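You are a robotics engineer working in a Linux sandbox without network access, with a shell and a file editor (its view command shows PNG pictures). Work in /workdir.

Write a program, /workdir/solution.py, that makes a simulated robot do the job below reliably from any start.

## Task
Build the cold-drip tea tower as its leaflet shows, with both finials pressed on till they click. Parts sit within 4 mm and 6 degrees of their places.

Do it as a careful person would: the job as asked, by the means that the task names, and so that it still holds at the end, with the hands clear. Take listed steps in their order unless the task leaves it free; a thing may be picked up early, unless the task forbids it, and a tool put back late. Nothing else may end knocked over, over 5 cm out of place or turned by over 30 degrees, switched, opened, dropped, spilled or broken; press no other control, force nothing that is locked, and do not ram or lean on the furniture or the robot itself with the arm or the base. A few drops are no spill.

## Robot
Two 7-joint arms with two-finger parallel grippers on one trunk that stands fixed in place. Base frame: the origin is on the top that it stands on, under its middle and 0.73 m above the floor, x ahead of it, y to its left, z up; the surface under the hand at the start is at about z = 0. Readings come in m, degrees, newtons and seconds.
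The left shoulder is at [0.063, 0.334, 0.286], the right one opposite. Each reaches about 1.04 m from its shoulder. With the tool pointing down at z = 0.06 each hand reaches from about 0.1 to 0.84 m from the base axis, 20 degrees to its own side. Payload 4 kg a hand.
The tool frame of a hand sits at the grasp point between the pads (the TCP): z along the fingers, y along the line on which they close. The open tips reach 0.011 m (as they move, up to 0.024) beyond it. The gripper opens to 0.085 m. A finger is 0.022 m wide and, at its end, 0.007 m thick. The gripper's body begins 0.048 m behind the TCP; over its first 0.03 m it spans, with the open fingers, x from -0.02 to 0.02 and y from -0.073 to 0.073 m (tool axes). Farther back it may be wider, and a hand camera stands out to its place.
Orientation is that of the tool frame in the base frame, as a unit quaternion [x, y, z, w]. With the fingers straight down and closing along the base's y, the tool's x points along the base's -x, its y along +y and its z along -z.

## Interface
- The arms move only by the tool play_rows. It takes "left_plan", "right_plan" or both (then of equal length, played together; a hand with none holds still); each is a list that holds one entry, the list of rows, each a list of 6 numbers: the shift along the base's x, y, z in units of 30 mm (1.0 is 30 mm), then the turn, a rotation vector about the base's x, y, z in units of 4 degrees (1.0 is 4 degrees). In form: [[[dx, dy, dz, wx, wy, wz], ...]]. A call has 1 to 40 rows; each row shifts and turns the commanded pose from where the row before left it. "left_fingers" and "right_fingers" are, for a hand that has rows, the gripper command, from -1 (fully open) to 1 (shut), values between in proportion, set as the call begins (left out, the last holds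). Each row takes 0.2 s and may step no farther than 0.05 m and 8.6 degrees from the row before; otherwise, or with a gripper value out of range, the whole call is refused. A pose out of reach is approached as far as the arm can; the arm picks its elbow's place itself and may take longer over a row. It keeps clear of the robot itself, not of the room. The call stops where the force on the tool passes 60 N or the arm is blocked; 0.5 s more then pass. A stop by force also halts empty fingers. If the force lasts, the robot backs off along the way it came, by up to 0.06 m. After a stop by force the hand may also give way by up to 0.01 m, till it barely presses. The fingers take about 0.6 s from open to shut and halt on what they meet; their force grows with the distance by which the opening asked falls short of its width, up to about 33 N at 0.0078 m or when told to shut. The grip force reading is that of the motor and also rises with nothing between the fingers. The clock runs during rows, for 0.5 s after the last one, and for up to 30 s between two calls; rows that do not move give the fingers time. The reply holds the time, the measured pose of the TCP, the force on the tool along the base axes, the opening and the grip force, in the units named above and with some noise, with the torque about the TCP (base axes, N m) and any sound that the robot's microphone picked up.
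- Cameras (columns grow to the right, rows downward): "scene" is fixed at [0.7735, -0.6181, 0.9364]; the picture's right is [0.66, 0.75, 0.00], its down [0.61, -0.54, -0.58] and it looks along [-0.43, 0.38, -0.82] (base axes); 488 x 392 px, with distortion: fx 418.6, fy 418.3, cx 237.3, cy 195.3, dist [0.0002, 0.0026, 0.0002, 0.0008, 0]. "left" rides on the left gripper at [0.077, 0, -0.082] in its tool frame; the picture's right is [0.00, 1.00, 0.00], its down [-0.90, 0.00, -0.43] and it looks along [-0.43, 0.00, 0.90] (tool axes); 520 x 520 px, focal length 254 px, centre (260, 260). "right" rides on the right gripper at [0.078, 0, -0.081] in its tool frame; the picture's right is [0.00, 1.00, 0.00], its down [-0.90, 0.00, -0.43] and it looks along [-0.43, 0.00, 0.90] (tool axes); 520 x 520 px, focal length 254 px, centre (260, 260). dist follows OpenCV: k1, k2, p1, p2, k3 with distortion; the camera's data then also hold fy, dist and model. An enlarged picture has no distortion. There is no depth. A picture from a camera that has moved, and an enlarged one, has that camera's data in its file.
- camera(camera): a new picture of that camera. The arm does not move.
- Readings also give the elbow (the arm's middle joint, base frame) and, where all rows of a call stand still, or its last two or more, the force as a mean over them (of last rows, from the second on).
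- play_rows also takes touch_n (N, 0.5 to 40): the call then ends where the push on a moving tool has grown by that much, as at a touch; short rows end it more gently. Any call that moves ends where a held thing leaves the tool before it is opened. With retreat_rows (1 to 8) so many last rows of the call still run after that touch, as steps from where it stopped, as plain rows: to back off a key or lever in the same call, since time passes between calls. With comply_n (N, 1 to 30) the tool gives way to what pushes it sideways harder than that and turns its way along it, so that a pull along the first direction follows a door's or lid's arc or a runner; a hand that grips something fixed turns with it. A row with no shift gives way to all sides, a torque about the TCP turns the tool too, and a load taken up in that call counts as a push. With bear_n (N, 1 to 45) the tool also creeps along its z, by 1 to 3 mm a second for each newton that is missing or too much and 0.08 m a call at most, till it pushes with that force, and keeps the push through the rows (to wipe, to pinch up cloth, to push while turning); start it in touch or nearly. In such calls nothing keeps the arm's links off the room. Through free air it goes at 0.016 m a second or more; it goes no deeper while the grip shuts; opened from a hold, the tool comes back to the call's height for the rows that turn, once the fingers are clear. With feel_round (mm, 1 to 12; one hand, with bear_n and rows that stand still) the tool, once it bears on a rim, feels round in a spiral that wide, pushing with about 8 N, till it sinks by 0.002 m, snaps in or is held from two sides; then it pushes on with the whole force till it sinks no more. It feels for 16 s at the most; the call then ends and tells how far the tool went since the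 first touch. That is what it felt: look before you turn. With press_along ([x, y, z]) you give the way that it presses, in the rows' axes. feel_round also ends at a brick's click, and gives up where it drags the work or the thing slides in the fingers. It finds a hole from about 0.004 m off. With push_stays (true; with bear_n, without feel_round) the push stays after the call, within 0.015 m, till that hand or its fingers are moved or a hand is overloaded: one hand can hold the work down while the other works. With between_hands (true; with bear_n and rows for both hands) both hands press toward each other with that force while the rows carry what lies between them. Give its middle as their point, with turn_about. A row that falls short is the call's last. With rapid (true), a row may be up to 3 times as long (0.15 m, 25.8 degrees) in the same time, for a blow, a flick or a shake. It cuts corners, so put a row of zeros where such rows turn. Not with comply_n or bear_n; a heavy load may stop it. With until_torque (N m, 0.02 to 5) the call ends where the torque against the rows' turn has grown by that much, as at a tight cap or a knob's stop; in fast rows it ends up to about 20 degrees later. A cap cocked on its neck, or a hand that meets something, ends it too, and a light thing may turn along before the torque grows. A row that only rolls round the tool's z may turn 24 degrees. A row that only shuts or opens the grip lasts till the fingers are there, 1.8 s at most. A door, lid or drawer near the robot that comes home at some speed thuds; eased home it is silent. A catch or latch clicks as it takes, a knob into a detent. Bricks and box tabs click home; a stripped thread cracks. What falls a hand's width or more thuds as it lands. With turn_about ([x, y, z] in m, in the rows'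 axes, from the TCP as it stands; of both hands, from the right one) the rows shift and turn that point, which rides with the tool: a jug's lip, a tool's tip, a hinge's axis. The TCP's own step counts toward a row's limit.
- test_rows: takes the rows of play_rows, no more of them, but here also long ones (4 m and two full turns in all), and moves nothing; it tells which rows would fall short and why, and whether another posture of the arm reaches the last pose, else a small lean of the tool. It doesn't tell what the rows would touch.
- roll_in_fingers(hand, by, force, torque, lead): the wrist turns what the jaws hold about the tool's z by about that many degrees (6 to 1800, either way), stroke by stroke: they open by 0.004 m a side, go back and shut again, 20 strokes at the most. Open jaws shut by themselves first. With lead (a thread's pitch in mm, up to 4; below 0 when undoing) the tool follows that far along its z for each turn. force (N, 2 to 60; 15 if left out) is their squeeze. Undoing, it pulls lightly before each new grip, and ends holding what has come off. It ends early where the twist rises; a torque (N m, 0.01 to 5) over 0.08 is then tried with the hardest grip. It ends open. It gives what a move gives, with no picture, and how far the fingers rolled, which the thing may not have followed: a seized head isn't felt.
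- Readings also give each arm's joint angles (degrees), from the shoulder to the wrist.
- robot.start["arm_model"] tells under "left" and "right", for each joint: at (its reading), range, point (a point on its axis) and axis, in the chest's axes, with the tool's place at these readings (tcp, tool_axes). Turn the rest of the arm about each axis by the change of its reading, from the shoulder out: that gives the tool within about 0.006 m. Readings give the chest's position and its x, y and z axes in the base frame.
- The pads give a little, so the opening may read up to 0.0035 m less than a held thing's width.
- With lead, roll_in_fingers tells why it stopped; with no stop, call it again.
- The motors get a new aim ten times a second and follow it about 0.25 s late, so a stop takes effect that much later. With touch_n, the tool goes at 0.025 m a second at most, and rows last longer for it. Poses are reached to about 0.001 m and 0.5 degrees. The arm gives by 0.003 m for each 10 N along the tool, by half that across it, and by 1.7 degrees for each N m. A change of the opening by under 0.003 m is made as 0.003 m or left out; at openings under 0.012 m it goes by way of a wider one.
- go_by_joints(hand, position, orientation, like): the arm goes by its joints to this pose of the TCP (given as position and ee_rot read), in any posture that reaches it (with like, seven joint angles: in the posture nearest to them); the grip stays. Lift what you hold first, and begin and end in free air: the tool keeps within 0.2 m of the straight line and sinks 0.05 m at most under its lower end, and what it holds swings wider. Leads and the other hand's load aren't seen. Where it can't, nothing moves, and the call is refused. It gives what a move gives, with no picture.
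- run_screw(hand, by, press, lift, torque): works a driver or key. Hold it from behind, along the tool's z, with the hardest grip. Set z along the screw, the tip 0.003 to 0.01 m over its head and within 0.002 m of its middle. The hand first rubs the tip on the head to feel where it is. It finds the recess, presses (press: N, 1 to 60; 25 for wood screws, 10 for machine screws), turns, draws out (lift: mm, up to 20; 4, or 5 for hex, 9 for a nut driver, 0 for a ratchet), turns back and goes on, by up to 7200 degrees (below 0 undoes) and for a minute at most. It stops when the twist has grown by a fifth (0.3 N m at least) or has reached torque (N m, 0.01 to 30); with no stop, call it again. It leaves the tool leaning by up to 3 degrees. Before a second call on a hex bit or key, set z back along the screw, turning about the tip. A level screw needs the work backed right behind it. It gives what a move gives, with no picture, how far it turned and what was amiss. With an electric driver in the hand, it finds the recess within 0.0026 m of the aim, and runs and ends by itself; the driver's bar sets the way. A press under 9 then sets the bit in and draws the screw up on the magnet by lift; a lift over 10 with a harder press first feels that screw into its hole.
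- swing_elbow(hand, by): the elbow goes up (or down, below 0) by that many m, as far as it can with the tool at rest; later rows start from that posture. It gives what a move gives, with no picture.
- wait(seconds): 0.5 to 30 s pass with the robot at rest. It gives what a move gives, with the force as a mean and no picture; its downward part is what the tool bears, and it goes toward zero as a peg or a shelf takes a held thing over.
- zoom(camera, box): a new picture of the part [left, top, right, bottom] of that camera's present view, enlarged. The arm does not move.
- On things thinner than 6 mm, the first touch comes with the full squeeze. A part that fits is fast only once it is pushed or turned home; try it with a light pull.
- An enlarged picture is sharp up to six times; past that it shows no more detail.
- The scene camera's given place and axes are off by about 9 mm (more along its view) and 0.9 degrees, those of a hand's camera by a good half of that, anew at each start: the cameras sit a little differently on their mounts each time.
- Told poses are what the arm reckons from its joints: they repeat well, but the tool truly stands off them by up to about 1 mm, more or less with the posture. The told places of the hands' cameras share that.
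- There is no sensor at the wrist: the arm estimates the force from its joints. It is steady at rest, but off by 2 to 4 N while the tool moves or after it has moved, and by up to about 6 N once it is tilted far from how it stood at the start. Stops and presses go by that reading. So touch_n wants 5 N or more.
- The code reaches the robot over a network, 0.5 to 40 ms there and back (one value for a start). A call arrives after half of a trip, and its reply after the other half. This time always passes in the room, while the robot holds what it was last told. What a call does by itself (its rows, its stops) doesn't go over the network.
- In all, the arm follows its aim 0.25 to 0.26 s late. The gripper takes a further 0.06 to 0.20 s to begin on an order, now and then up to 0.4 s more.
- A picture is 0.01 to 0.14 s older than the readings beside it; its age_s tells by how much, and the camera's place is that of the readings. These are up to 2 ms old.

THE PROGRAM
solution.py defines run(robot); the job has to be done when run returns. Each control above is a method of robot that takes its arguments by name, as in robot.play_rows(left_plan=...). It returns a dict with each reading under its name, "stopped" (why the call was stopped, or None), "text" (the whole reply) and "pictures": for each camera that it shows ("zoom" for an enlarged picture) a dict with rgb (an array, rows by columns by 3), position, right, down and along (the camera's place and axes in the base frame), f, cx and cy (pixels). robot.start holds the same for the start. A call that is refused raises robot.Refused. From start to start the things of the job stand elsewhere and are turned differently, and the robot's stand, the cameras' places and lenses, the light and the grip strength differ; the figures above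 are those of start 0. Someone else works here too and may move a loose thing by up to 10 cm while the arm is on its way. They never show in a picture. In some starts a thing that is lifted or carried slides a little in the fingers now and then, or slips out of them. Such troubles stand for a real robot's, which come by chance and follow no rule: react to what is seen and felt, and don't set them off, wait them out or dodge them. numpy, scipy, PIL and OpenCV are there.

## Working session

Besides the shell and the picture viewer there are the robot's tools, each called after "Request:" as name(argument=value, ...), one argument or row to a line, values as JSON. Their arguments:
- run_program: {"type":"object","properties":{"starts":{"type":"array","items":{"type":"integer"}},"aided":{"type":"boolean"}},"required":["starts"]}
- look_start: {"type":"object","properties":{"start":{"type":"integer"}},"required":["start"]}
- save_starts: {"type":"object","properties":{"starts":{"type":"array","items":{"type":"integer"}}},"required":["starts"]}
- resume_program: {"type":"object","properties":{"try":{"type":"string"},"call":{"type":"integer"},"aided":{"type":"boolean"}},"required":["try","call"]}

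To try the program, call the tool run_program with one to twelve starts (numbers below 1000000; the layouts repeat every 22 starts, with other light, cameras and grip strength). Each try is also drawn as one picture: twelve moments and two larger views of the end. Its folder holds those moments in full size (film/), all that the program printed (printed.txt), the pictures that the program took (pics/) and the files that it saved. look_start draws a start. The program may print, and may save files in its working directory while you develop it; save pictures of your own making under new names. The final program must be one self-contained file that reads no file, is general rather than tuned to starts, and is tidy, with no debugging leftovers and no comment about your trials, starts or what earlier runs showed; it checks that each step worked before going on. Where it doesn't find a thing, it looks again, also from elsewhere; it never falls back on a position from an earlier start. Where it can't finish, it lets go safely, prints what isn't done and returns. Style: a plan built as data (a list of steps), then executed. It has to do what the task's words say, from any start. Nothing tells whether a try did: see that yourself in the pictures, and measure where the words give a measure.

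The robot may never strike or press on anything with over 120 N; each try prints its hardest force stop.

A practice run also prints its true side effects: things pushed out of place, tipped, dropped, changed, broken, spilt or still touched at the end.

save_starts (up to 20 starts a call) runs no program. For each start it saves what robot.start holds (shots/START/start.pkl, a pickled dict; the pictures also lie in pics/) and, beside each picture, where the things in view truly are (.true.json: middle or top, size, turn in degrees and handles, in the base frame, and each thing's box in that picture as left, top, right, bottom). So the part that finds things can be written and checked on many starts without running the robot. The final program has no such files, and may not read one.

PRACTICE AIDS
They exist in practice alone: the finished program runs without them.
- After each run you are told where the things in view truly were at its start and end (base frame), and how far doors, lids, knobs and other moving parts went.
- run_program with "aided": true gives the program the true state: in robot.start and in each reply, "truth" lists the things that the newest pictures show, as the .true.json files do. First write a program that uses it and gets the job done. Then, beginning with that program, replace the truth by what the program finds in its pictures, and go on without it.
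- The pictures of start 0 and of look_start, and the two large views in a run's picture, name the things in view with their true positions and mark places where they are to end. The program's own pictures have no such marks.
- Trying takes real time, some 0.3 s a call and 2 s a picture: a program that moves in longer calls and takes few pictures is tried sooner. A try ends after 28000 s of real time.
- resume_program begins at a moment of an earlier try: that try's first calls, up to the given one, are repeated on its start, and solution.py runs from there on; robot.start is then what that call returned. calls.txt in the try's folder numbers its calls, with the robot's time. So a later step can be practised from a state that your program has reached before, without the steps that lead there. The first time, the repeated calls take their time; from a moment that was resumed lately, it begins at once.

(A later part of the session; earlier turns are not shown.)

Request:
run_program(
  starts=[148,149,150,151,152,153,154,155],
)

```text
start 148: the program ran to its end; ended at 911 s after 525 calls; force stops 0; side effects: none; picture: runs/033_start148/film.png
truly, at the start (base frame, m): tower base middle [0.265, -0.288, 0.02], turned -141.0 degrees; drip flask middle [0.129, 0.123, 0.04], turned -80.0 degrees; walnut column middle [0.679, -0.325, 0.067], turned 122.0 degrees; brass column middle [0.619, -0.362, 0.059], turned 122.0 degrees; tower shelf middle [0.489, -0.353, 0.021], turned 130.0 degrees; walnut column middle [0.639, -0.261, 0.067], turned 122.0 degrees; brass column middle [0.579, -0.299, 0.059], turned 122.0 degrees; tower shelf middle [0.42, -0.411, 0.021], turned 130.0 degrees; short brew glass middle [0.412, -0.144, 0.032], turned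 -33.0 degrees; leaf basket middle [0.275, -0.067, 0.024], turned 35.0 degrees; tall water glass middle [0.149, -0.204, 0.044], turned -93.0 degrees; tank lid middle [0.398, -0.034, 0.009], turned 173.0 degrees; drip needle middle [0.574, -0.225, 0.071], turned 122.0 degrees; tower finial middle [0.212, -0.03, 0.011], turned -76.0 degrees; tower finial middle [0.057, -0.063, 0.011], turned 35.0 degrees; leaflet middle [0.265, -0.622, 0.133], turned 136.0 degrees
truly, at the end (base frame, m): tower base middle [0.265, -0.288, 0.02], turned -141.0 degrees; drip flask middle [0.265, -0.288, 0.056], turned -32.0 degrees; walnut column middle [0.311, -0.25, 0.083], turned 101.0 degrees; brass column middle [0.311, -0.25, 0.18], turned 161.0 degrees; tower shelf middle [0.264, -0.288, 0.122], turned -141.0 degrees; walnut column middle [0.218, -0.325, 0.083], turned -139.0 degrees; brass column middle [0.218, -0.325, 0.18], turned -169.0 degrees; tower shelf middle [0.264, -0.288, 0.217], turned -141.0 degrees; short brew glass middle [0.264, -0.288, 0.145], turned -38.0 degrees; leaf basket middle [0.264, -0.288, 0.163], turned -2.0 degrees; tall water glass middle [0.264, -0.288, 0.252], turned -84.0 degrees; tank lid middle [0.263, -0.288, 0.299], turned 135.0 degrees; drip needle middle [0.263, -0.288, 0.277], turned 116.0 degrees; tower finial middle [0.218, -0.325, 0.236], turned -79.0 degrees; tower finial middle [0.311, -0.25, 0.236], turned -56.0 degrees; leaflet middle [0.265, -0.622, 0.133], turned 136.0 degrees
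panel 2: seat the flask: the flask is not where it was
The tower is built.
t 911.2 real 898

start 149: the program ran to its end; ended at 829 s after 493 calls; force stops 0; side effects: none; picture: runs/033_start149/film.png
truly, at the start (base frame, m): tower base middle [0.333, 0.097, 0.02], turned 179.0 degrees; drip flask middle [0.315, -0.065, 0.04], turned 112.0 degrees; walnut column middle [0.651, 0.237, 0.067], turned 177.0 degrees; brass column middle [0.647, 0.167, 0.059], turned 177.0 degrees; tower shelf middle [0.604, 0.065, 0.021], turned -158.0 degrees; walnut column middle [0.576, 0.241, 0.067], turned 177.0 degrees; brass column middle [0.572, 0.171, 0.059], turned 177.0 degrees; tower shelf middle [0.637, -0.019, 0.021], turned -158.0 degrees; short brew glass middle [0.172, 0.097, 0.032], turned 113.0 degrees; leaf basket middle [0.238, 0.229, 0.024], turned -172.0 degrees; tall water glass middle [0.111, -0.003, 0.044], turned 67.0 degrees; tank lid middle [0.109, 0.211, 0.009], turned -100.0 degrees; drip needle middle [0.509, 0.21, 0.071], turned 177.0 degrees; tower finial middle [0.107, 0.102, 0.011], turned -120.0 degrees; tower finial middle [0.031, 0.138, 0.011], turned 167.0 degrees; leaflet middle [0.425, -0.289, 0.133], turned 171.0 degrees
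truly, at the end (base frame, m): tower base middle [0.333, 0.097, 0.02], turned 179.0 degrees; drip flask middle [0.333, 0.097, 0.056], turned 110.0 degrees; walnut column middle [0.393, 0.096, 0.083], turned -140.0 degrees; brass column middle [0.393, 0.096, 0.18], turned -169.0 degrees; tower shelf middle [0.333, 0.097, 0.217], turned 179.0 degrees; walnut column middle [0.273, 0.098, 0.083], turned 131.0 degrees; brass column middle [0.273, 0.098, 0.18], turned -170.0 degrees; tower shelf middle [0.334, 0.097, 0.122], turned 179.0 degrees; short brew glass middle [0.333, 0.097, 0.145], turned -9.0 degrees; leaf basket middle [0.332, 0.097, 0.163], turned 172.0 degrees; tall water glass middle [0.332, 0.098, 0.252], turned 66.0 degrees; tank lid middle [0.332, 0.098, 0.299], turned -101.0 degrees; drip needle middle [0.332, 0.098, 0.277], turned 146.0 degrees; tower finial middle [0.393, 0.096, 0.236], turned -43.0 degrees; tower finial middle [0.273, 0.098, 0.236], turned -58.0 degrees; leaflet middle [0.425, -0.289, 0.133], turned 171.0 degrees
panel 6: seat the finial (second): no clear path for the right hand
The tower is built.
t 828.6 real 915

start 150: the program ran to its end; ended at 822 s after 471 calls; force stops 0; side effects: none; picture: runs/033_start150/film.png
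truly, at the start (base frame, m): tower base middle [0.264, -0.116, 0.02], turned -46.0 degrees; drip flask middle [0.204, 0.105, 0.04], turned 63.0 degrees; walnut column middle [0.661, -0.241, 0.067], turned 152.0 degrees; brass column middle [0.628, -0.303, 0.059], turned 152.0 degrees; tower shelf middle [0.441, -0.32, 0.021], turned 146.0 degrees; walnut column middle [0.595, -0.206, 0.067], turned 152.0 degrees; brass column middle [0.562, -0.267, 0.059], turned 152.0 degrees; tower shelf middle [0.39, -0.394, 0.021], turned 146.0 degrees; short brew glass middle [0.47, -0.047, 0.032], turned -68.0 degrees; leaf basket middle [0.366, 0.07, 0.024], turned -163.0 degrees; tall water glass middle [0.184, -0.235, 0.044], turned -143.0 degrees; tank lid middle [0.052, -0.163, 0.009], turned -2.0 degrees; drip needle middle [0.521, -0.206, 0.071], turned 152.0 degrees; tower finial middle [0.409, -0.089, 0.011], turned 109.0 degrees; tower finial middle [0.092, 0.137, 0.011], turned 139.0 degrees; leaflet middle [0.292, -0.541, 0.133], turned 140.0 degrees
truly, at the end (base frame, m): tower base middle [0.264, -0.116, 0.02], turned -46.0 degrees; drip flask middle [0.263, -0.115, 0.056], turned 62.0 degrees; walnut column middle [0.222, -0.073, 0.083], turned -164.0 degrees; brass column middle [0.305, -0.158, 0.18], turned 107.0 degrees; tower shelf middle [0.265, -0.115, 0.122], turned -46.0 degrees; walnut column middle [0.306, -0.158, 0.083], turned 121.0 degrees; brass column middle [0.222, -0.073, 0.18], turned -59.0 degrees; tower shelf middle [0.264, -0.115, 0.217], turned -46.0 degrees; short brew glass middle [0.264, -0.115, 0.145], turned -69.0 degrees; leaf basket middle [0.264, -0.116, 0.163], turned -179.0 degrees; tall water glass middle [0.264, -0.115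, 0.252], turned -129.0 degrees; tank lid middle [0.264, -0.115, 0.299], turned -48.0 degrees; drip needle middle [0.264, -0.115, 0.277], turned 136.0 degrees; tower finial middle [0.222, -0.073, 0.236], turned 16.0 degrees; tower finial middle [0.305, -0.158, 0.236], turned 11.0 degrees; leaflet middle [0.292, -0.541, 0.133], turned 140.0 degrees
The tower is built.
t 821.7 real 903

start 151: the program ran to its end; ended at 945 s after 513 calls; force stops 0; side effects: none; picture: runs/033_start151/film.png
truly, at the start (base frame, m): tower base middle [0.4, -0.061, 0.02], turned -42.0 degrees; drip flask middle [0.084, -0.113, 0.04], turned 16.0 degrees; walnut column middle [0.669, -0.273, 0.067], turned 119.0 degrees; brass column middle [0.608, -0.307, 0.059], turned 119.0 degrees; tower shelf middle [0.37, -0.281, 0.021], turned 130.0 degrees; walnut column middle [0.632, -0.208, 0.067], turned 119.0 degrees; brass column middle [0.571, -0.242, 0.059], turned 119.0 degrees; tower shelf middle [0.301, -0.339, 0.021], turned 130.0 degrees; short brew glass middle [0.194, -0.054, 0.032], turned 22.0 degrees; leaf basket middle [0.187, 0.206, 0.024], turned -105.0 degrees; tall water glass middle [0.205, -0.181, 0.044], turned 51.0 degrees; tank lid middle [0.251, 0.102, 0.009], turned -58.0 degrees; drip needle middle [0.57, -0.168, 0.071], turned 119.0 degrees; tower finial middle [0.107, 0.009, 0.011], turned -67.0 degrees; tower finial middle [0.304, -0.173, 0.011], turned 17.0 degrees; column rack middle [0.605, -0.231, 0.033], turned 119.0 degrees
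truly, at the end (base frame, m): tower base middle [0.4, -0.061, 0.02], turned -42.0 degrees; drip flask middle [0.4, -0.061, 0.056], turned -72.0 degrees; walnut column middle [0.445, -0.101, 0.083], turned 92.0 degrees; brass column middle [0.445, -0.101, 0.18], turned 93.0 degrees; tower shelf middle [0.4, -0.06, 0.122], turned 138.0 degrees; walnut column middle [0.356, -0.021, 0.083], turned 76.0 degrees; brass column middle [0.356, -0.022, 0.18], turned -161.0 degrees; tower shelf middle [0.401, -0.061, 0.217], turned 138.0 degrees; short brew glass middle [0.4, -0.06, 0.145], turned 25.0 degrees; leaf basket middle [0.4, -0.059, 0.163], turned -102.0 degrees; tall water glass middle [0.401, -0.061, 0.252], turned 84.0 degrees; tank lid middle [0.4, -0.06, 0.299], turned -146.0 degrees; drip needle middle [0.401, -0.06, 0.277], turned 129.0 degrees; tower finial middle [0.445, -0.101, 0.236], turned -12.0 degrees; tower finial middle [0.356, -0.022, 0.236], turned -50.0 degrees; leaflet middle [0.256, -0.573, 0.133], turned 129.0 degrees
panel 2: seat the flask: the flask is not where it was
panel 6: seat the finial (first): no clear path for the right hand
panel 6: seat the finial (second): the finial is not where it was
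The tower is built.
t 944.6 real 965

start 152: the program ran to its end; ended at 794 s after 470 calls; force stops 0; side effects: none; picture: runs/033_start152/film.png
truly, at the start (base frame, m): tower base middle [0.312, 0.111, 0.02], turned -167.0 degrees; drip flask middle [0.406, -0.052, 0.04], turned -86.0 degrees; walnut column middle [0.7, 0.24, 0.067], turned 178.0 degrees; brass column middle [0.698, 0.17, 0.059], turned 178.0 degrees; tower shelf middle [0.587, 0.065, 0.021], turned -170.0 degrees; walnut column middle [0.625, 0.243, 0.067], turned 178.0 degrees; brass column middle [0.623, 0.173, 0.059], turned 178.0 degrees; tower shelf middle [0.603, -0.023, 0.021], turned -170.0 degrees; short brew glass middle [0.129, 0.057, 0.032], turned 0.0 degrees; leaf basket middle [0.137, 0.167, 0.024], turned 107.0 degrees; tall water glass middle [0.156, -0.043, 0.044], turned 134.0 degrees; tank lid middle [0.138, -0.167, 0.009], turned 76.0 degrees; drip needle middle [0.559, 0.21, 0.071], turned 178.0 degrees; tower finial middle [0.358, 0.233, 0.011], turned 85.0 degrees; tower finial middle [0.243, 0.279, 0.011], turned 176.0 degrees; leaflet middle [0.508, -0.257, 0.133], turned -162.0 degrees
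truly, at the end (base frame, m): tower base middle [0.312, 0.111, 0.02], turned -167.0 degrees; drip flask middle [0.312, 0.111, 0.056], turned -73.0 degrees; walnut column middle [0.37, 0.125, 0.083], turned -124.0 degrees; brass column middle [0.37, 0.125, 0.18], turned -154.0 degrees; tower shelf middle [0.312, 0.112, 0.217], turned -167.0 degrees; walnut column middle [0.253, 0.098, 0.083], turned 146.0 degrees; brass column middle [0.253, 0.098, 0.18], turned -154.0 degrees; tower shelf middle [0.311, 0.112, 0.122], turned -166.0 degrees; short brew glass middle [0.311, 0.112, 0.145], turned -62.0 degrees; leaf basket middle [0.311, 0.113, 0.163], turned 120.0 degrees; tall water glass middle [0.312, 0.112, 0.252], turned 162.0 degrees; tank lid middle [0.312, 0.112, 0.299], turned 75.0 degrees; drip needle middle [0.312, 0.112, 0.277], turned -168.0 degrees; tower finial middle [0.37, 0.125, 0.236], turned -55.0 degrees; tower finial middle [0.253, 0.098, 0.236], turned -34.0 degrees; leaflet middle [0.508, -0.257, 0.133], turned -162.0 degrees
The tower is built.
t 794.4 real 841

start 153: the program ran to its end; ended at 922 s after 513 calls; force stops 0; side effects: none; picture: runs/033_start153/film.png
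truly, at the start (base frame, m): tower base middle [0.302, 0.25, 0.02], turned -95.0 degrees; drip flask middle [0.139, 0.251, 0.04], turned 73.0 degrees; walnut column middle [0.651, 0.316, 0.067], turned -153.0 degrees; brass column middle [0.683, 0.253, 0.059], turned -153.0 degrees; tower shelf middle [0.625, 0.097, 0.021], turned -174.0 degrees; walnut column middle [0.585, 0.281, 0.067], turned -153.0 degrees; brass column middle [0.617, 0.219, 0.059], turned -153.0 degrees; tower shelf middle [0.635, 0.008, 0.021], turned -174.0 degrees; short brew glass middle [0.099, 0.056, 0.032], turned -67.0 degrees; leaf basket middle [0.279, -0.044, 0.024], turned -105.0 degrees; tall water glass middle [0.166, 0.155, 0.044], turned 44.0 degrees; tank lid middle [0.376, -0.024, 0.009], turned 156.0 degrees; drip needle middle [0.543, 0.22, 0.071], turned -153.0 degrees; tower finial middle [0.429, 0.267, 0.011], turned 74.0 degrees; tower finial middle [-0.048, 0.277, 0.011], turned -108.0 degrees; column rack middle [0.607, 0.254, 0.033], turned -153.0 degrees
truly, at the end (base frame, m): tower base middle [0.302, 0.25, 0.02], turned -95.0 degrees; drip flask middle [0.302, 0.251, 0.056], turned 67.0 degrees; walnut column middle [0.296, 0.19, 0.083], turned 67.0 degrees; tower shelf middle [0.301, 0.25, 0.217], turned -95.0 degrees; walnut column middle [0.307, 0.31, 0.083], turned 82.0 degrees; brass column middle [0.296, 0.191, 0.18], turned 128.0 degrees; tower shelf middle [0.302, 0.251, 0.122], turned -95.0 degrees; short brew glass middle [0.302, 0.251, 0.145], turned -178.0 degrees; leaf basket middle [0.302, 0.252, 0.163], turned -28.0 degrees; tall water glass middle [0.301, 0.25, 0.252], turned 36.0 degrees; tank lid middle [0.301, 0.25, 0.299], turned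 135.0 degrees; drip needle middle [0.301, 0.25, 0.277], turned -128.0 degrees; tower finial middle [0.296, 0.191, 0.236], turned -93.0 degrees; tower finial middle [0.307, 0.31, 0.236], turned -141.0 degrees; leaflet middle [0.581, -0.234, 0.133], turned 171.0 degrees
panel 6: seat the finial (second): the finial is not where it was
The tower is built.
t 921.7 real 948

start 154: the program ran to its end; ended at 830 s after 503 calls; force stops 0; side effects: none; picture: runs/033_start154/film.png
truly, at the start (base frame, m): tower base middle [0.293, -0.177, 0.02], turned 139.0 degrees; drip flask middle [0.172, -0.319, 0.04], turned -37.0 degrees; walnut column middle [0.653, -0.323, 0.067], turned 124.0 degrees; brass column middle [0.595, -0.363, 0.059], turned 124.0 degrees; tower shelf middle [0.487, -0.435, 0.021], turned 136.0 degrees; walnut column middle [0.611, -0.261, 0.067], turned 124.0 degrees; brass column middle [0.553, -0.301, 0.059], turned 124.0 degrees; tower shelf middle [0.425, -0.5, 0.021], turned 136.0 degrees; short brew glass middle [0.112, -0.12, 0.032], turned -90.0 degrees; leaf basket middle [0.209, 0.097, 0.024], turned 168.0 degrees; tall water glass middle [0.361, -0.381, 0.044], turned -46.0 degrees; tank lid middle [0.146, -0.023, 0.009], turned 76.0 degrees; drip needle middle [0.546, -0.227, 0.071], turned 124.0 degrees; tower finial middle [0.445, -0.157, 0.011], turned 50.0 degrees; tower finial middle [0.505, -0.121, 0.011], turned 25.0 degrees; shelf rest middle [0.456, -0.468, 0.008], turned 136.0 degrees
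truly, at the end (base frame, m): tower base middle [0.293, -0.177, 0.02], turned 139.0 degrees; drip flask middle [0.293, -0.178, 0.056], turned -47.0 degrees; walnut column middle [0.248, -0.138, 0.083], turned 53.0 degrees; brass column middle [0.338, -0.216, 0.18], turned 98.0 degrees; tower shelf middle [0.293, -0.176, 0.217], turned 139.0 degrees; walnut column middle [0.338, -0.216, 0.083], turned 113.0 degrees; tower shelf middle [0.293, -0.177, 0.122], turned 139.0 degrees; short brew glass middle [0.293, -0.176, 0.145], turned -55.0 degrees; leaf basket middle [0.294, -0.176, 0.163], turned 127.0 degrees; tall water glass middle [0.292, -0.176, 0.252], turned -60.0 degrees; tank lid middle [0.292, -0.176, 0.299], turned 65.0 degrees; drip needle middle [0.292, -0.176, 0.277], turned 99.0 degrees; tower finial middle [0.248, -0.137, 0.236], turned 36.0 degrees; tower finial middle [0.338, -0.216, 0.236], turned 45.0 degrees; leaflet middle [0.184, -0.623, 0.133], turned 120.0 degrees; shelf rest middle [0.456, -0.468, 0.008], turned 136.0 degrees
panel 7: seat the water glass: the water glass has turned in the fingers
The tower is built.
t 829.7 real 935

start 155: the program ran to its end; ended at 860 s after 489 calls; force stops 0; side effects: none; picture: runs/033_start155/film.png
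truly, at the start (base frame, m): tower base middle [0.327, 0.123, 0.02], turned -17.0 degrees; drip flask middle [0.255, -0.118, 0.04], turned 109.0 degrees; walnut column middle [0.662, 0.302, 0.067], turned -165.0 degrees; brass column middle [0.68, 0.235, 0.059], turned -165.0 degrees; tower shelf middle [0.612, 0.108, 0.021], turned -174.0 degrees; walnut column middle [0.59, 0.283, 0.067], turned -165.0 degrees; brass column middle [0.608, 0.215, 0.059], turned -165.0 degrees; tower shelf middle [0.621, 0.018, 0.021], turned -174.0 degrees; short brew glass middle [0.327, 0.309, 0.032], turned 163.0 degrees; leaf basket middle [0.14, -0.086, 0.024], turned 147.0 degrees; tall water glass middle [0.104, 0.157, 0.044], turned -171.0 degrees; tank lid middle [0.187, 0.352, 0.009], turned 147.0 degrees; drip needle middle [0.536, 0.232, 0.071], turned -165.0 degrees; tower finial middle [0.379, -0.02, 0.011], turned 35.0 degrees; tower finial middle [0.177, 0.126, 0.011], turned -52.0 degrees; column rack middle [0.606, 0.251, 0.033], turned -165.0 degrees
truly, at the end (base frame, m): tower base middle [0.327, 0.123, 0.02], turned -17.0 degrees; drip flask middle [0.327, 0.122, 0.056], turned -178.0 degrees; walnut column middle [0.384, 0.105, 0.083], turned -152.0 degrees; brass column middle [0.269, 0.141, 0.18], turned -167.0 degrees; tower shelf middle [0.326, 0.122, 0.217], turned 163.0 degrees; walnut column middle [0.269, 0.141, 0.083], turned 117.0 degrees; brass column middle [0.384, 0.105, 0.18], turned -167.0 degrees; tower shelf middle [0.327, 0.123, 0.122], turned 163.0 degrees; short brew glass middle [0.327, 0.122, 0.145], turned 131.0 degrees; leaf basket middle [0.326, 0.122, 0.163], turned 175.0 degrees; tall water glass middle [0.326, 0.122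, 0.252], turned -173.0 degrees; tank lid middle [0.326, 0.122, 0.299], turned -35.0 degrees; drip needle middle [0.326, 0.122, 0.277], turned 178.0 degrees; tower finial middle [0.384, 0.105, 0.236], turned 74.0 degrees; tower finial middle [0.269, 0.141, 0.236], turned -1.0 degrees; leaflet middle [0.64, -0.142, 0.133], turned 179.0 degrees
panel 6: seat the finial (first): the finial is not where it was
The tower is built.
t 860.1 real 917
```

```bash
cd /workdir/dev; python3 ev.py '033*' 2>&1 | head -80; cat src/10_head.py src/20_parts.py
```

```text
== 033_start148 
166 flask !! the flask is not where it was fetch>pick>take_hold>sight
== 033_start149 
923 finial (second) !! no clear path for the right hand fetch>shift>put_down>lower>check_links>refuse
== 033_start150 

== 033_start151 
121 flask !! the flask is not where it was fetch>pick>take_hold>sight
883 finial (first) !! no clear path for the right hand fetch>pick>take_hold>slide>check_links>refuse
1056 finial (second) z47 stopped in row 11 (left hand): the held thing left the tool; the commanded pose is now the
1058 finial (second) !! the finial is not where it was fetch>shift>put_down>lower>arrive>check_hold
== 033_start152 

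== 033_start153 
981 finial (second) z77 stopped in row 6 (left hand): the held thing left the tool; the commanded pose is now the 
983 finial (second) !! the finial is not where it was fetch>shift>pick>rise>slide>arrive>check_hold
== 033_start154 
1140 water glass !! the water glass has turned in the  <genexpr>>offer>line_up
== 033_start155 
695 finial (first) !! the finial is not where it was fetch>shift>pick>take_hold>sight
"""Build the cold-drip tea tower with two arms and their hand cameras.

The job is the list PLAN, which follows the leaflet. Every part is found in the
hand cameras' pictures, picked by whichever hand suits it, measured in the
fingers, lowered onto its seat by feel and then checked by eye.

Lengths are in millimetres and angles in degrees. A frame is a 4 x 4 matrix in the
base frame. A hand pose is [x, y, z, heading, tilt]: the fingers close along a level
line, the hand's camera lies towards the heading, and a positive tilt leans the
wrist that way.
"""
import contextlib
import itertools
from dataclasses import dataclass, field

import cv2
import numpy as np
from scipy.ndimage import gaussian_filter1d, map_coordinates, maximum_filter1d
from scipy.spatial.transform import Rotation
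from scipy.stats import qmc


class Setback(Exception):
    """A move or a check did not go as it should."""


class NoPath(Setback):
    """A pose cannot be reached without coming too near to something."""


class Missing(Setback):
    """A thing is not to be had where it was last seen."""

    def __init__(self, thing, why="is not where it was"):
        super().__init__(f"the {thing.kind.name} {why}")
        self.thing = thing


# ---------------------------------------------------------------- geometry

UP = np.array([0.0, 0.0, 1.0])


def wrap(angle):
    return (angle + 180) % 360 - 180


def level(heading):
    """The level unit vectors with these headings."""
    a = np.radians(heading)
    return np.stack([np.cos(a), np.sin(a), np.zeros_like(a)], -1)


def heading_of(vector):
    return np.degrees(np.arctan2(vector[..., 1], vector[..., 0]))


def unit(vector):
    return vector / np.maximum(np.linalg.norm(vector, axis=-1, keepdims=True), 1e-9)


def frame_at(origin, heading=0.0, lean=0.0):
    """A frame whose x axis has this heading and whose z axis leans towards it."""
    frame = np.eye(4)
    frame[:3, :3] = Rotation.from_euler("ZY", [heading, lean], degrees=True).as_matrix()
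    frame[:3, 3] = origin
    return frame


def aimed(origin, axis):
    """A frame with this z axis and a level y axis."""
    return frame_at(origin, heading_of(axis), angle_between(unit(axis), UP))


def placed(frame, points):
    return np.asarray(points, float) @ frame[:3, :3].T + frame[:3, 3]


def within(frame, points):
    return (points - frame[:3, 3]) @ frame[:3, :3]


def nudged(frame, change):
    """The frame after a shift along its own axes and a turn about them."""
    step = np.eye(4)
    step[:3, :3] = Rotation.from_rotvec(change[3:], degrees=True).as_matrix()
    step[:3, 3] = change[:3]
    return frame @ step


def blended(a, b, share):
    """The frame that lies this share of the way from a to b."""
    step = np.linalg.inv(a) @ b
    return nudged(a, share * np.append(step[:3, 3], Rotation.from_matrix(step[:3, :3]).as_rotvec(degrees=True)))


def angle_between(a, b):
    return np.degrees(np.arccos(np.clip(np.dot(a, b), -1, 1)))


def circle(radius, z, x=0.0, count=24):
    return level(np.arange(count) * 360 / count) * radius + [x, 0, z]


@dataclass
class Block:
    """A box, or a cylinder along z, about the origin of its frame."""
    frame: np.ndarray
    half: tuple
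    round: bool = False

    def distance(self, points):
        """How far each point is from the block; negative inside."""
        local = within(self.frame, points)
        x, y, z = np.moveaxis(np.abs(local) - self.half, -1, 0)
        if self.round:
            side = np.hypot(local[..., 0], local[..., 1]) - self.half[0]
        else:
            side = np.hypot(np.maximum(x, 0), np.maximum(y, 0)) + np.minimum(np.maximum(x, y), 0)
        return np.hypot(np.maximum(side, 0), np.maximum(z, 0)) + np.minimum(np.maximum(side, z), 0)

    def hides(self, eye, points, margin=0.0):
        """Whether the block, grown by a margin, stands between the eye and each point."""
        start, half = within(self.frame, eye), np.add(self.half, margin)
        ray = within(self.frame, points) - start + 1e-9
        enter, leave = (-np.sign(ray) * half - start) / ray, (np.sign(ray) * half - start) / ray
        enter, leave = enter.max(-1), leave.min(-1)
        if self.round:
            flat = (ray[..., :2] ** 2).sum(-1)
            nearest = -ray[..., :2] @ start[:2] / flat
            chord = np.sqrt(np.maximum(nearest ** 2 + (half[0] ** 2 - start[:2] @ start[:2]) / flat, 0))
            enter, leave = np.maximum(enter, nearest - chord), np.minimum(leave, nearest + chord)
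        return np.maximum(enter, 0) < np.minimum(leave, 1)


def box(frame, middle, half):
    return Block(frame @ frame_at(middle), half)


def rod(a, b, radius):
    """The block of a round rod from a to b."""
    a, b = np.array(a, float), np.array(b, float)
    return Block(aimed((a + b) / 2, b - a), (radius, radius, np.linalg.norm(b - a) / 2), True)


# ---------------------------------------------------------------- the parts and the plan

@dataclass(frozen=True)
class Kind:
    """The shape of a part about its foot, and how it is gripped and seated."""
    name: str
    tint: str                 # the look of its material
    profile: tuple = ()       # outline of a round part from the foot up: (radius, z)
    slab: tuple = ()          # half length, half width and height of a flat part
    rings: tuple = ()         # the circles that show on it: (radius, z) or (radius, z, x)
    pegs: tuple = ()          # upright pegs: (radius, z of the top, x)
    width: float = 0          # between the fingers
    grip_low: float = 0       # the lowest z that the fingers may reach
    grip_lying: float = 0     # the z at which it is gripped when it lies on its side
    plunge: float = 0         # how far it sinks after it has met its seat
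    plain: float = 0.42       # the least quality of a close fit that counts as seeing it
    stances: tuple = ((0, 0),)    # how it may rest, the usual way first: (lean, z of the foot)

    @property
    def height(self):
        return max([tier[1] for tier in self.profile + self.pegs + self.rings] + list(self.slab[2:]))

    @property
    def radius(self):
        return np.hypot(*self.slab[:2]) if self.slab else max(r for r, _ in self.profile)

    def pinched_at(self, by_ends):
        """The z that comes midway between the pads when it is gripped lying: by its ends, or across."""
        return self.height / 2 if by_ends else self.grip_lying


PEG_X = 60
BASE = Kind("base", "slate", slab=(99.9, 59.9, 21), pegs=((4.2, 39, -PEG_X), (4.2, 39, PEG_X)),
            rings=((32.3, 22, 0), (3.5, 40, -PEG_X), (3.5, 40, PEG_X)))
FLASK = Kind("flask", "glass", ((29, 0), (29, 50), (20.5, 67), (23.1, 80)),
             rings=((29, 0), (27, 3), (23.1, 80), (21, 80)),
             width=58, grip_low=32, grip_lying=35, plunge=6, stances=((0, 0), (90, 29)))
WALNUT = Kind("walnut column", "walnut", ((10, 0), (10, 95), (4.5, 95), (4.5, 120), (3.4, 121)),
              rings=((10, 0), (10, 95), (3.4, 121)),
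              width=20, grip_low=66, grip_lying=78, plunge=18, plain=0.5, stances=((0, 6), (0, 0), (90, 10)))
SHELF = Kind("shelf", "walnut", slab=(78, 28, 10), rings=((20.4, 10), (6.5, 10, -PEG_X), (6.5, 10, PEG_X)),
             width=56, grip_low=-4, plunge=26, stances=((0, 16), (0, 0)))
BREW = Kind("brew glass", "glass", ((18, 0), (18, 14), (25, 14), (25, 64)),
            rings=((18, 14), (25, 14), (25, 64), (22, 64), (22, 18), (6, 18), (2, 18)),
            width=50, grip_low=32, grip_lying=45, plunge=14, stances=((0, 0), (90, 25)))
BASKET = Kind("leaf basket", "leaves", ((21, 0), (21, 38), (26, 38), (26, 47)),
              rings=((21, 0), (26, 38), (26, 47), (18.3, 47)), width=52, grip_low=37, grip_lying=42, plunge=38,
              stances=((0, 0), (82.5, 20.8)))
BRASS = Kind("brass column", "brass", ((8, 0), (8, 85), (4.5, 85), (4.5, 105), (3.4, 106)),
             rings=((8, 0), (8, 85), (3.4, 106)),
             width=16, grip_low=56, grip_lying=68, plunge=16, plain=0.5, stances=((0, 6), (0, 0), (90, 8)))
FINIAL = Kind("finial", "brass", ((9.4, 0), (9.4, 13.6), (11, 19), (9, 24.5), (3.8, 28), (0, 28)),
              rings=((9.3, 0), (5.4, 0), (9.4, 13.6)),
              width=22, grip_low=4, grip_lying=19, plunge=11, plain=0.6, stances=((85.5, 9.5), (0, 0), (180, 28)))
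WATER = Kind("water glass", "glass", ((18, 0), (18, 14), (29, 14), (29, 88)),
             rings=((18, 14), (29, 14), (29, 88), (26, 88), (9.5, 32), (7.5, 32)),
             width=58, grip_low=55, grip_lying=60, plunge=14, stances=((0, 0), (90, 29)))
LID = Kind("lid", "walnut", ((25, 0), (25, 6), (29, 6), (29, 18)), rings=((29, 6), (29, 18), (5.5, 18)),
           width=58, grip_low=7, plunge=6)
NEEDLE = Kind("drip needle", "slate", ((2.5, 0), (2.5, 86), (9, 86), (9, 102)), rings=((9, 86), (9, 102)),
              width=18, grip_low=87, grip_lying=94, plunge=82, stances=((0, 20), (86, 2.5)))
COLUMNS = {WALNUT, BRASS}
RODS = COLUMNS | {NEEDLE}         # they stand in the rack, and may come to lie on it in any way
RACK = Kind("column rack", "beech", slab=(102.5, 60, 20))
REST = Kind("shelf rest", "beech", slab=(55, 45, 6))
LEAFLET = Kind("leaflet", "paper", slab=(153, 210, 1), stances=((-60, 133),))


@dataclass(frozen=True)
class Step:
    """Seat a part on another one, at x along the base and with its foot at z, or press it home there."""
    panel: int                # the leaflet's panel
    action: str
    kind: Kind
    on: Kind
    x: float
    z: float

    def __str__(self):
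        side = "" if self.x == 0 else " (first)" if self.x < 0 else " (second)"
        return f"panel {self.panel}: {self.action} the {self.kind.name}{side}"


PLAN = [
    Step(2, "seat", FLASK, BASE, 0, 16),
    Step(2, "seat", WALNUT, BASE, -PEG_X, 22),
    Step(2, "seat", WALNUT, BASE, PEG_X, 22),
    Step(3, "seat", SHELF, WALNUT, 0, 117),
    Step(4, "seat", BREW, SHELF, 0, 113),
    Step(4, "seat", BASKET, BREW, 0, 139),
    Step(5, "seat", BRASS, WALNUT, -PEG_X, 127),
    Step(5, "seat", BRASS, WALNUT, PEG_X, 127),
    Step(6, "seat", SHELF, BRASS, 0, 212),
    Step(6, "seat", FINIAL, BRASS, -PEG_X, 224),
    Step(6, "press", FINIAL, BRASS, -PEG_X, 222),
    Step(6, "seat", FINIAL, BRASS, PEG_X, 224),
    Step(6, "press", FINIAL, BRASS, PEG_X, 222),
    Step(7, "seat", WATER, SHELF, 0, 208),
    Step(8, "seat", LID, WATER, 0, 290),
    Step(8, "seat", NEEDLE, LID, 0, 226),
]


@dataclass(eq=False)
class Thing:
    kind: Kind
    frame: np.ndarray

    @property
    def foot(self):
        return self.frame[:3, 3]

    @property
    def axis(self):
        return self.frame[:3, 2]

    @property
    def middle(self):
        return self.foot + self.axis * self.kind.height / 2

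    @property
    def top(self):
        return self.foot + self.axis * self.kind.height

    @property
    def upright(self):
        return self.axis[2] > 0.9

    @property
    def lying(self):
        return abs(self.axis[2]) < 0.9

    @property
    def lean(self):
        return angle_between(self.axis, UP)

    @property
    def tumbled(self):
        """Whether a loose part rests in none of its kind's stances."""
        return all(abs(lean - self.lean) + abs(z - self.foot[2]) > 0.1 for lean, z in self.kind.stances)

    @property
    def grips_true(self):
        """Whether the pads will hold it straight enough to seat it; a finial, being a ball, has to stand for that."""
        return self.kind is not FINIAL or self.upright and not self.tumbled

    @property
    def heading(self):
        return heading_of(self.frame[:3, 1]) - 90

    @property
    def points(self):
        return placed(self.frame, surface_points(self.kind))

    def apart(self, other):
        """How far its foot or its top is from those of another thing."""
        return max(np.linalg.norm(self.foot - other.foot), np.linalg.norm(self.top - other.top))

    def copy(self):
        return Thing(self.kind, self.frame.copy())

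    def blocks(self, fit=max):
        """Blocks that hold the thing, or with fit=min, blocks that lie inside it."""
        kind, blocks = self.kind, []
        if kind.slab:
            length, width, height = kind.slab
            blocks.append(Block(self.frame @ frame_at([0, 0, height / 2]), (length, width, height / 2)))
        tiers = [(fit(r0, r1), z0, z1, 0) for low, high in itertools.pairwise(kind.profile) if high[1] > low[1]
                 for (r0, z0), (r1, z1) in itertools.pairwise(
                     np.linspace(low, high, 5 if fit is min and low[0] != high[0] else 2))]
        for radius, low, high, x in tiers + [(r, 0, top, x) for r, top, x in kind.pegs]:
            middle = self.frame @ frame_at([x, 0, (low + high) / 2])
            blocks.append(Block(middle, (radius, radius, (high - low) / 2), True))
        return blocks


def stood(kind, stance, point, heading):
    """The frame of a part that rests so, with its middle over a point."""
    lean, z = stance
    out = level(heading) * np.sin(np.radians(lean)) * kind.height / 2
    return frame_at([*(point - out)[:2], z], heading, lean)


def surface_points(kind):
    """Points spread over the outside of a part, in its own frame."""
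    if kind.slab:
        length, width, height = kind.slab
        return np.array(list(itertools.product(np.linspace(-length, length, 9), (-width, 0, width), (0, height))))
    return np.vstack([circle(r0 + (r1 - r0) * t, z0 + (z1 - z0) * t, count=8)
                      for (r0, z0), (r1, z1) in itertools.pairwise(kind.profile)
                      for t in np.linspace(0, 1, 2 + int((z1 - z0) // 25))])


def solid_blocks(things):
    """Blocks for as much of these things as one cannot see through."""
    return [block for thing in things if thing.kind.tint != "glass" for block in thing.blocks()]
```

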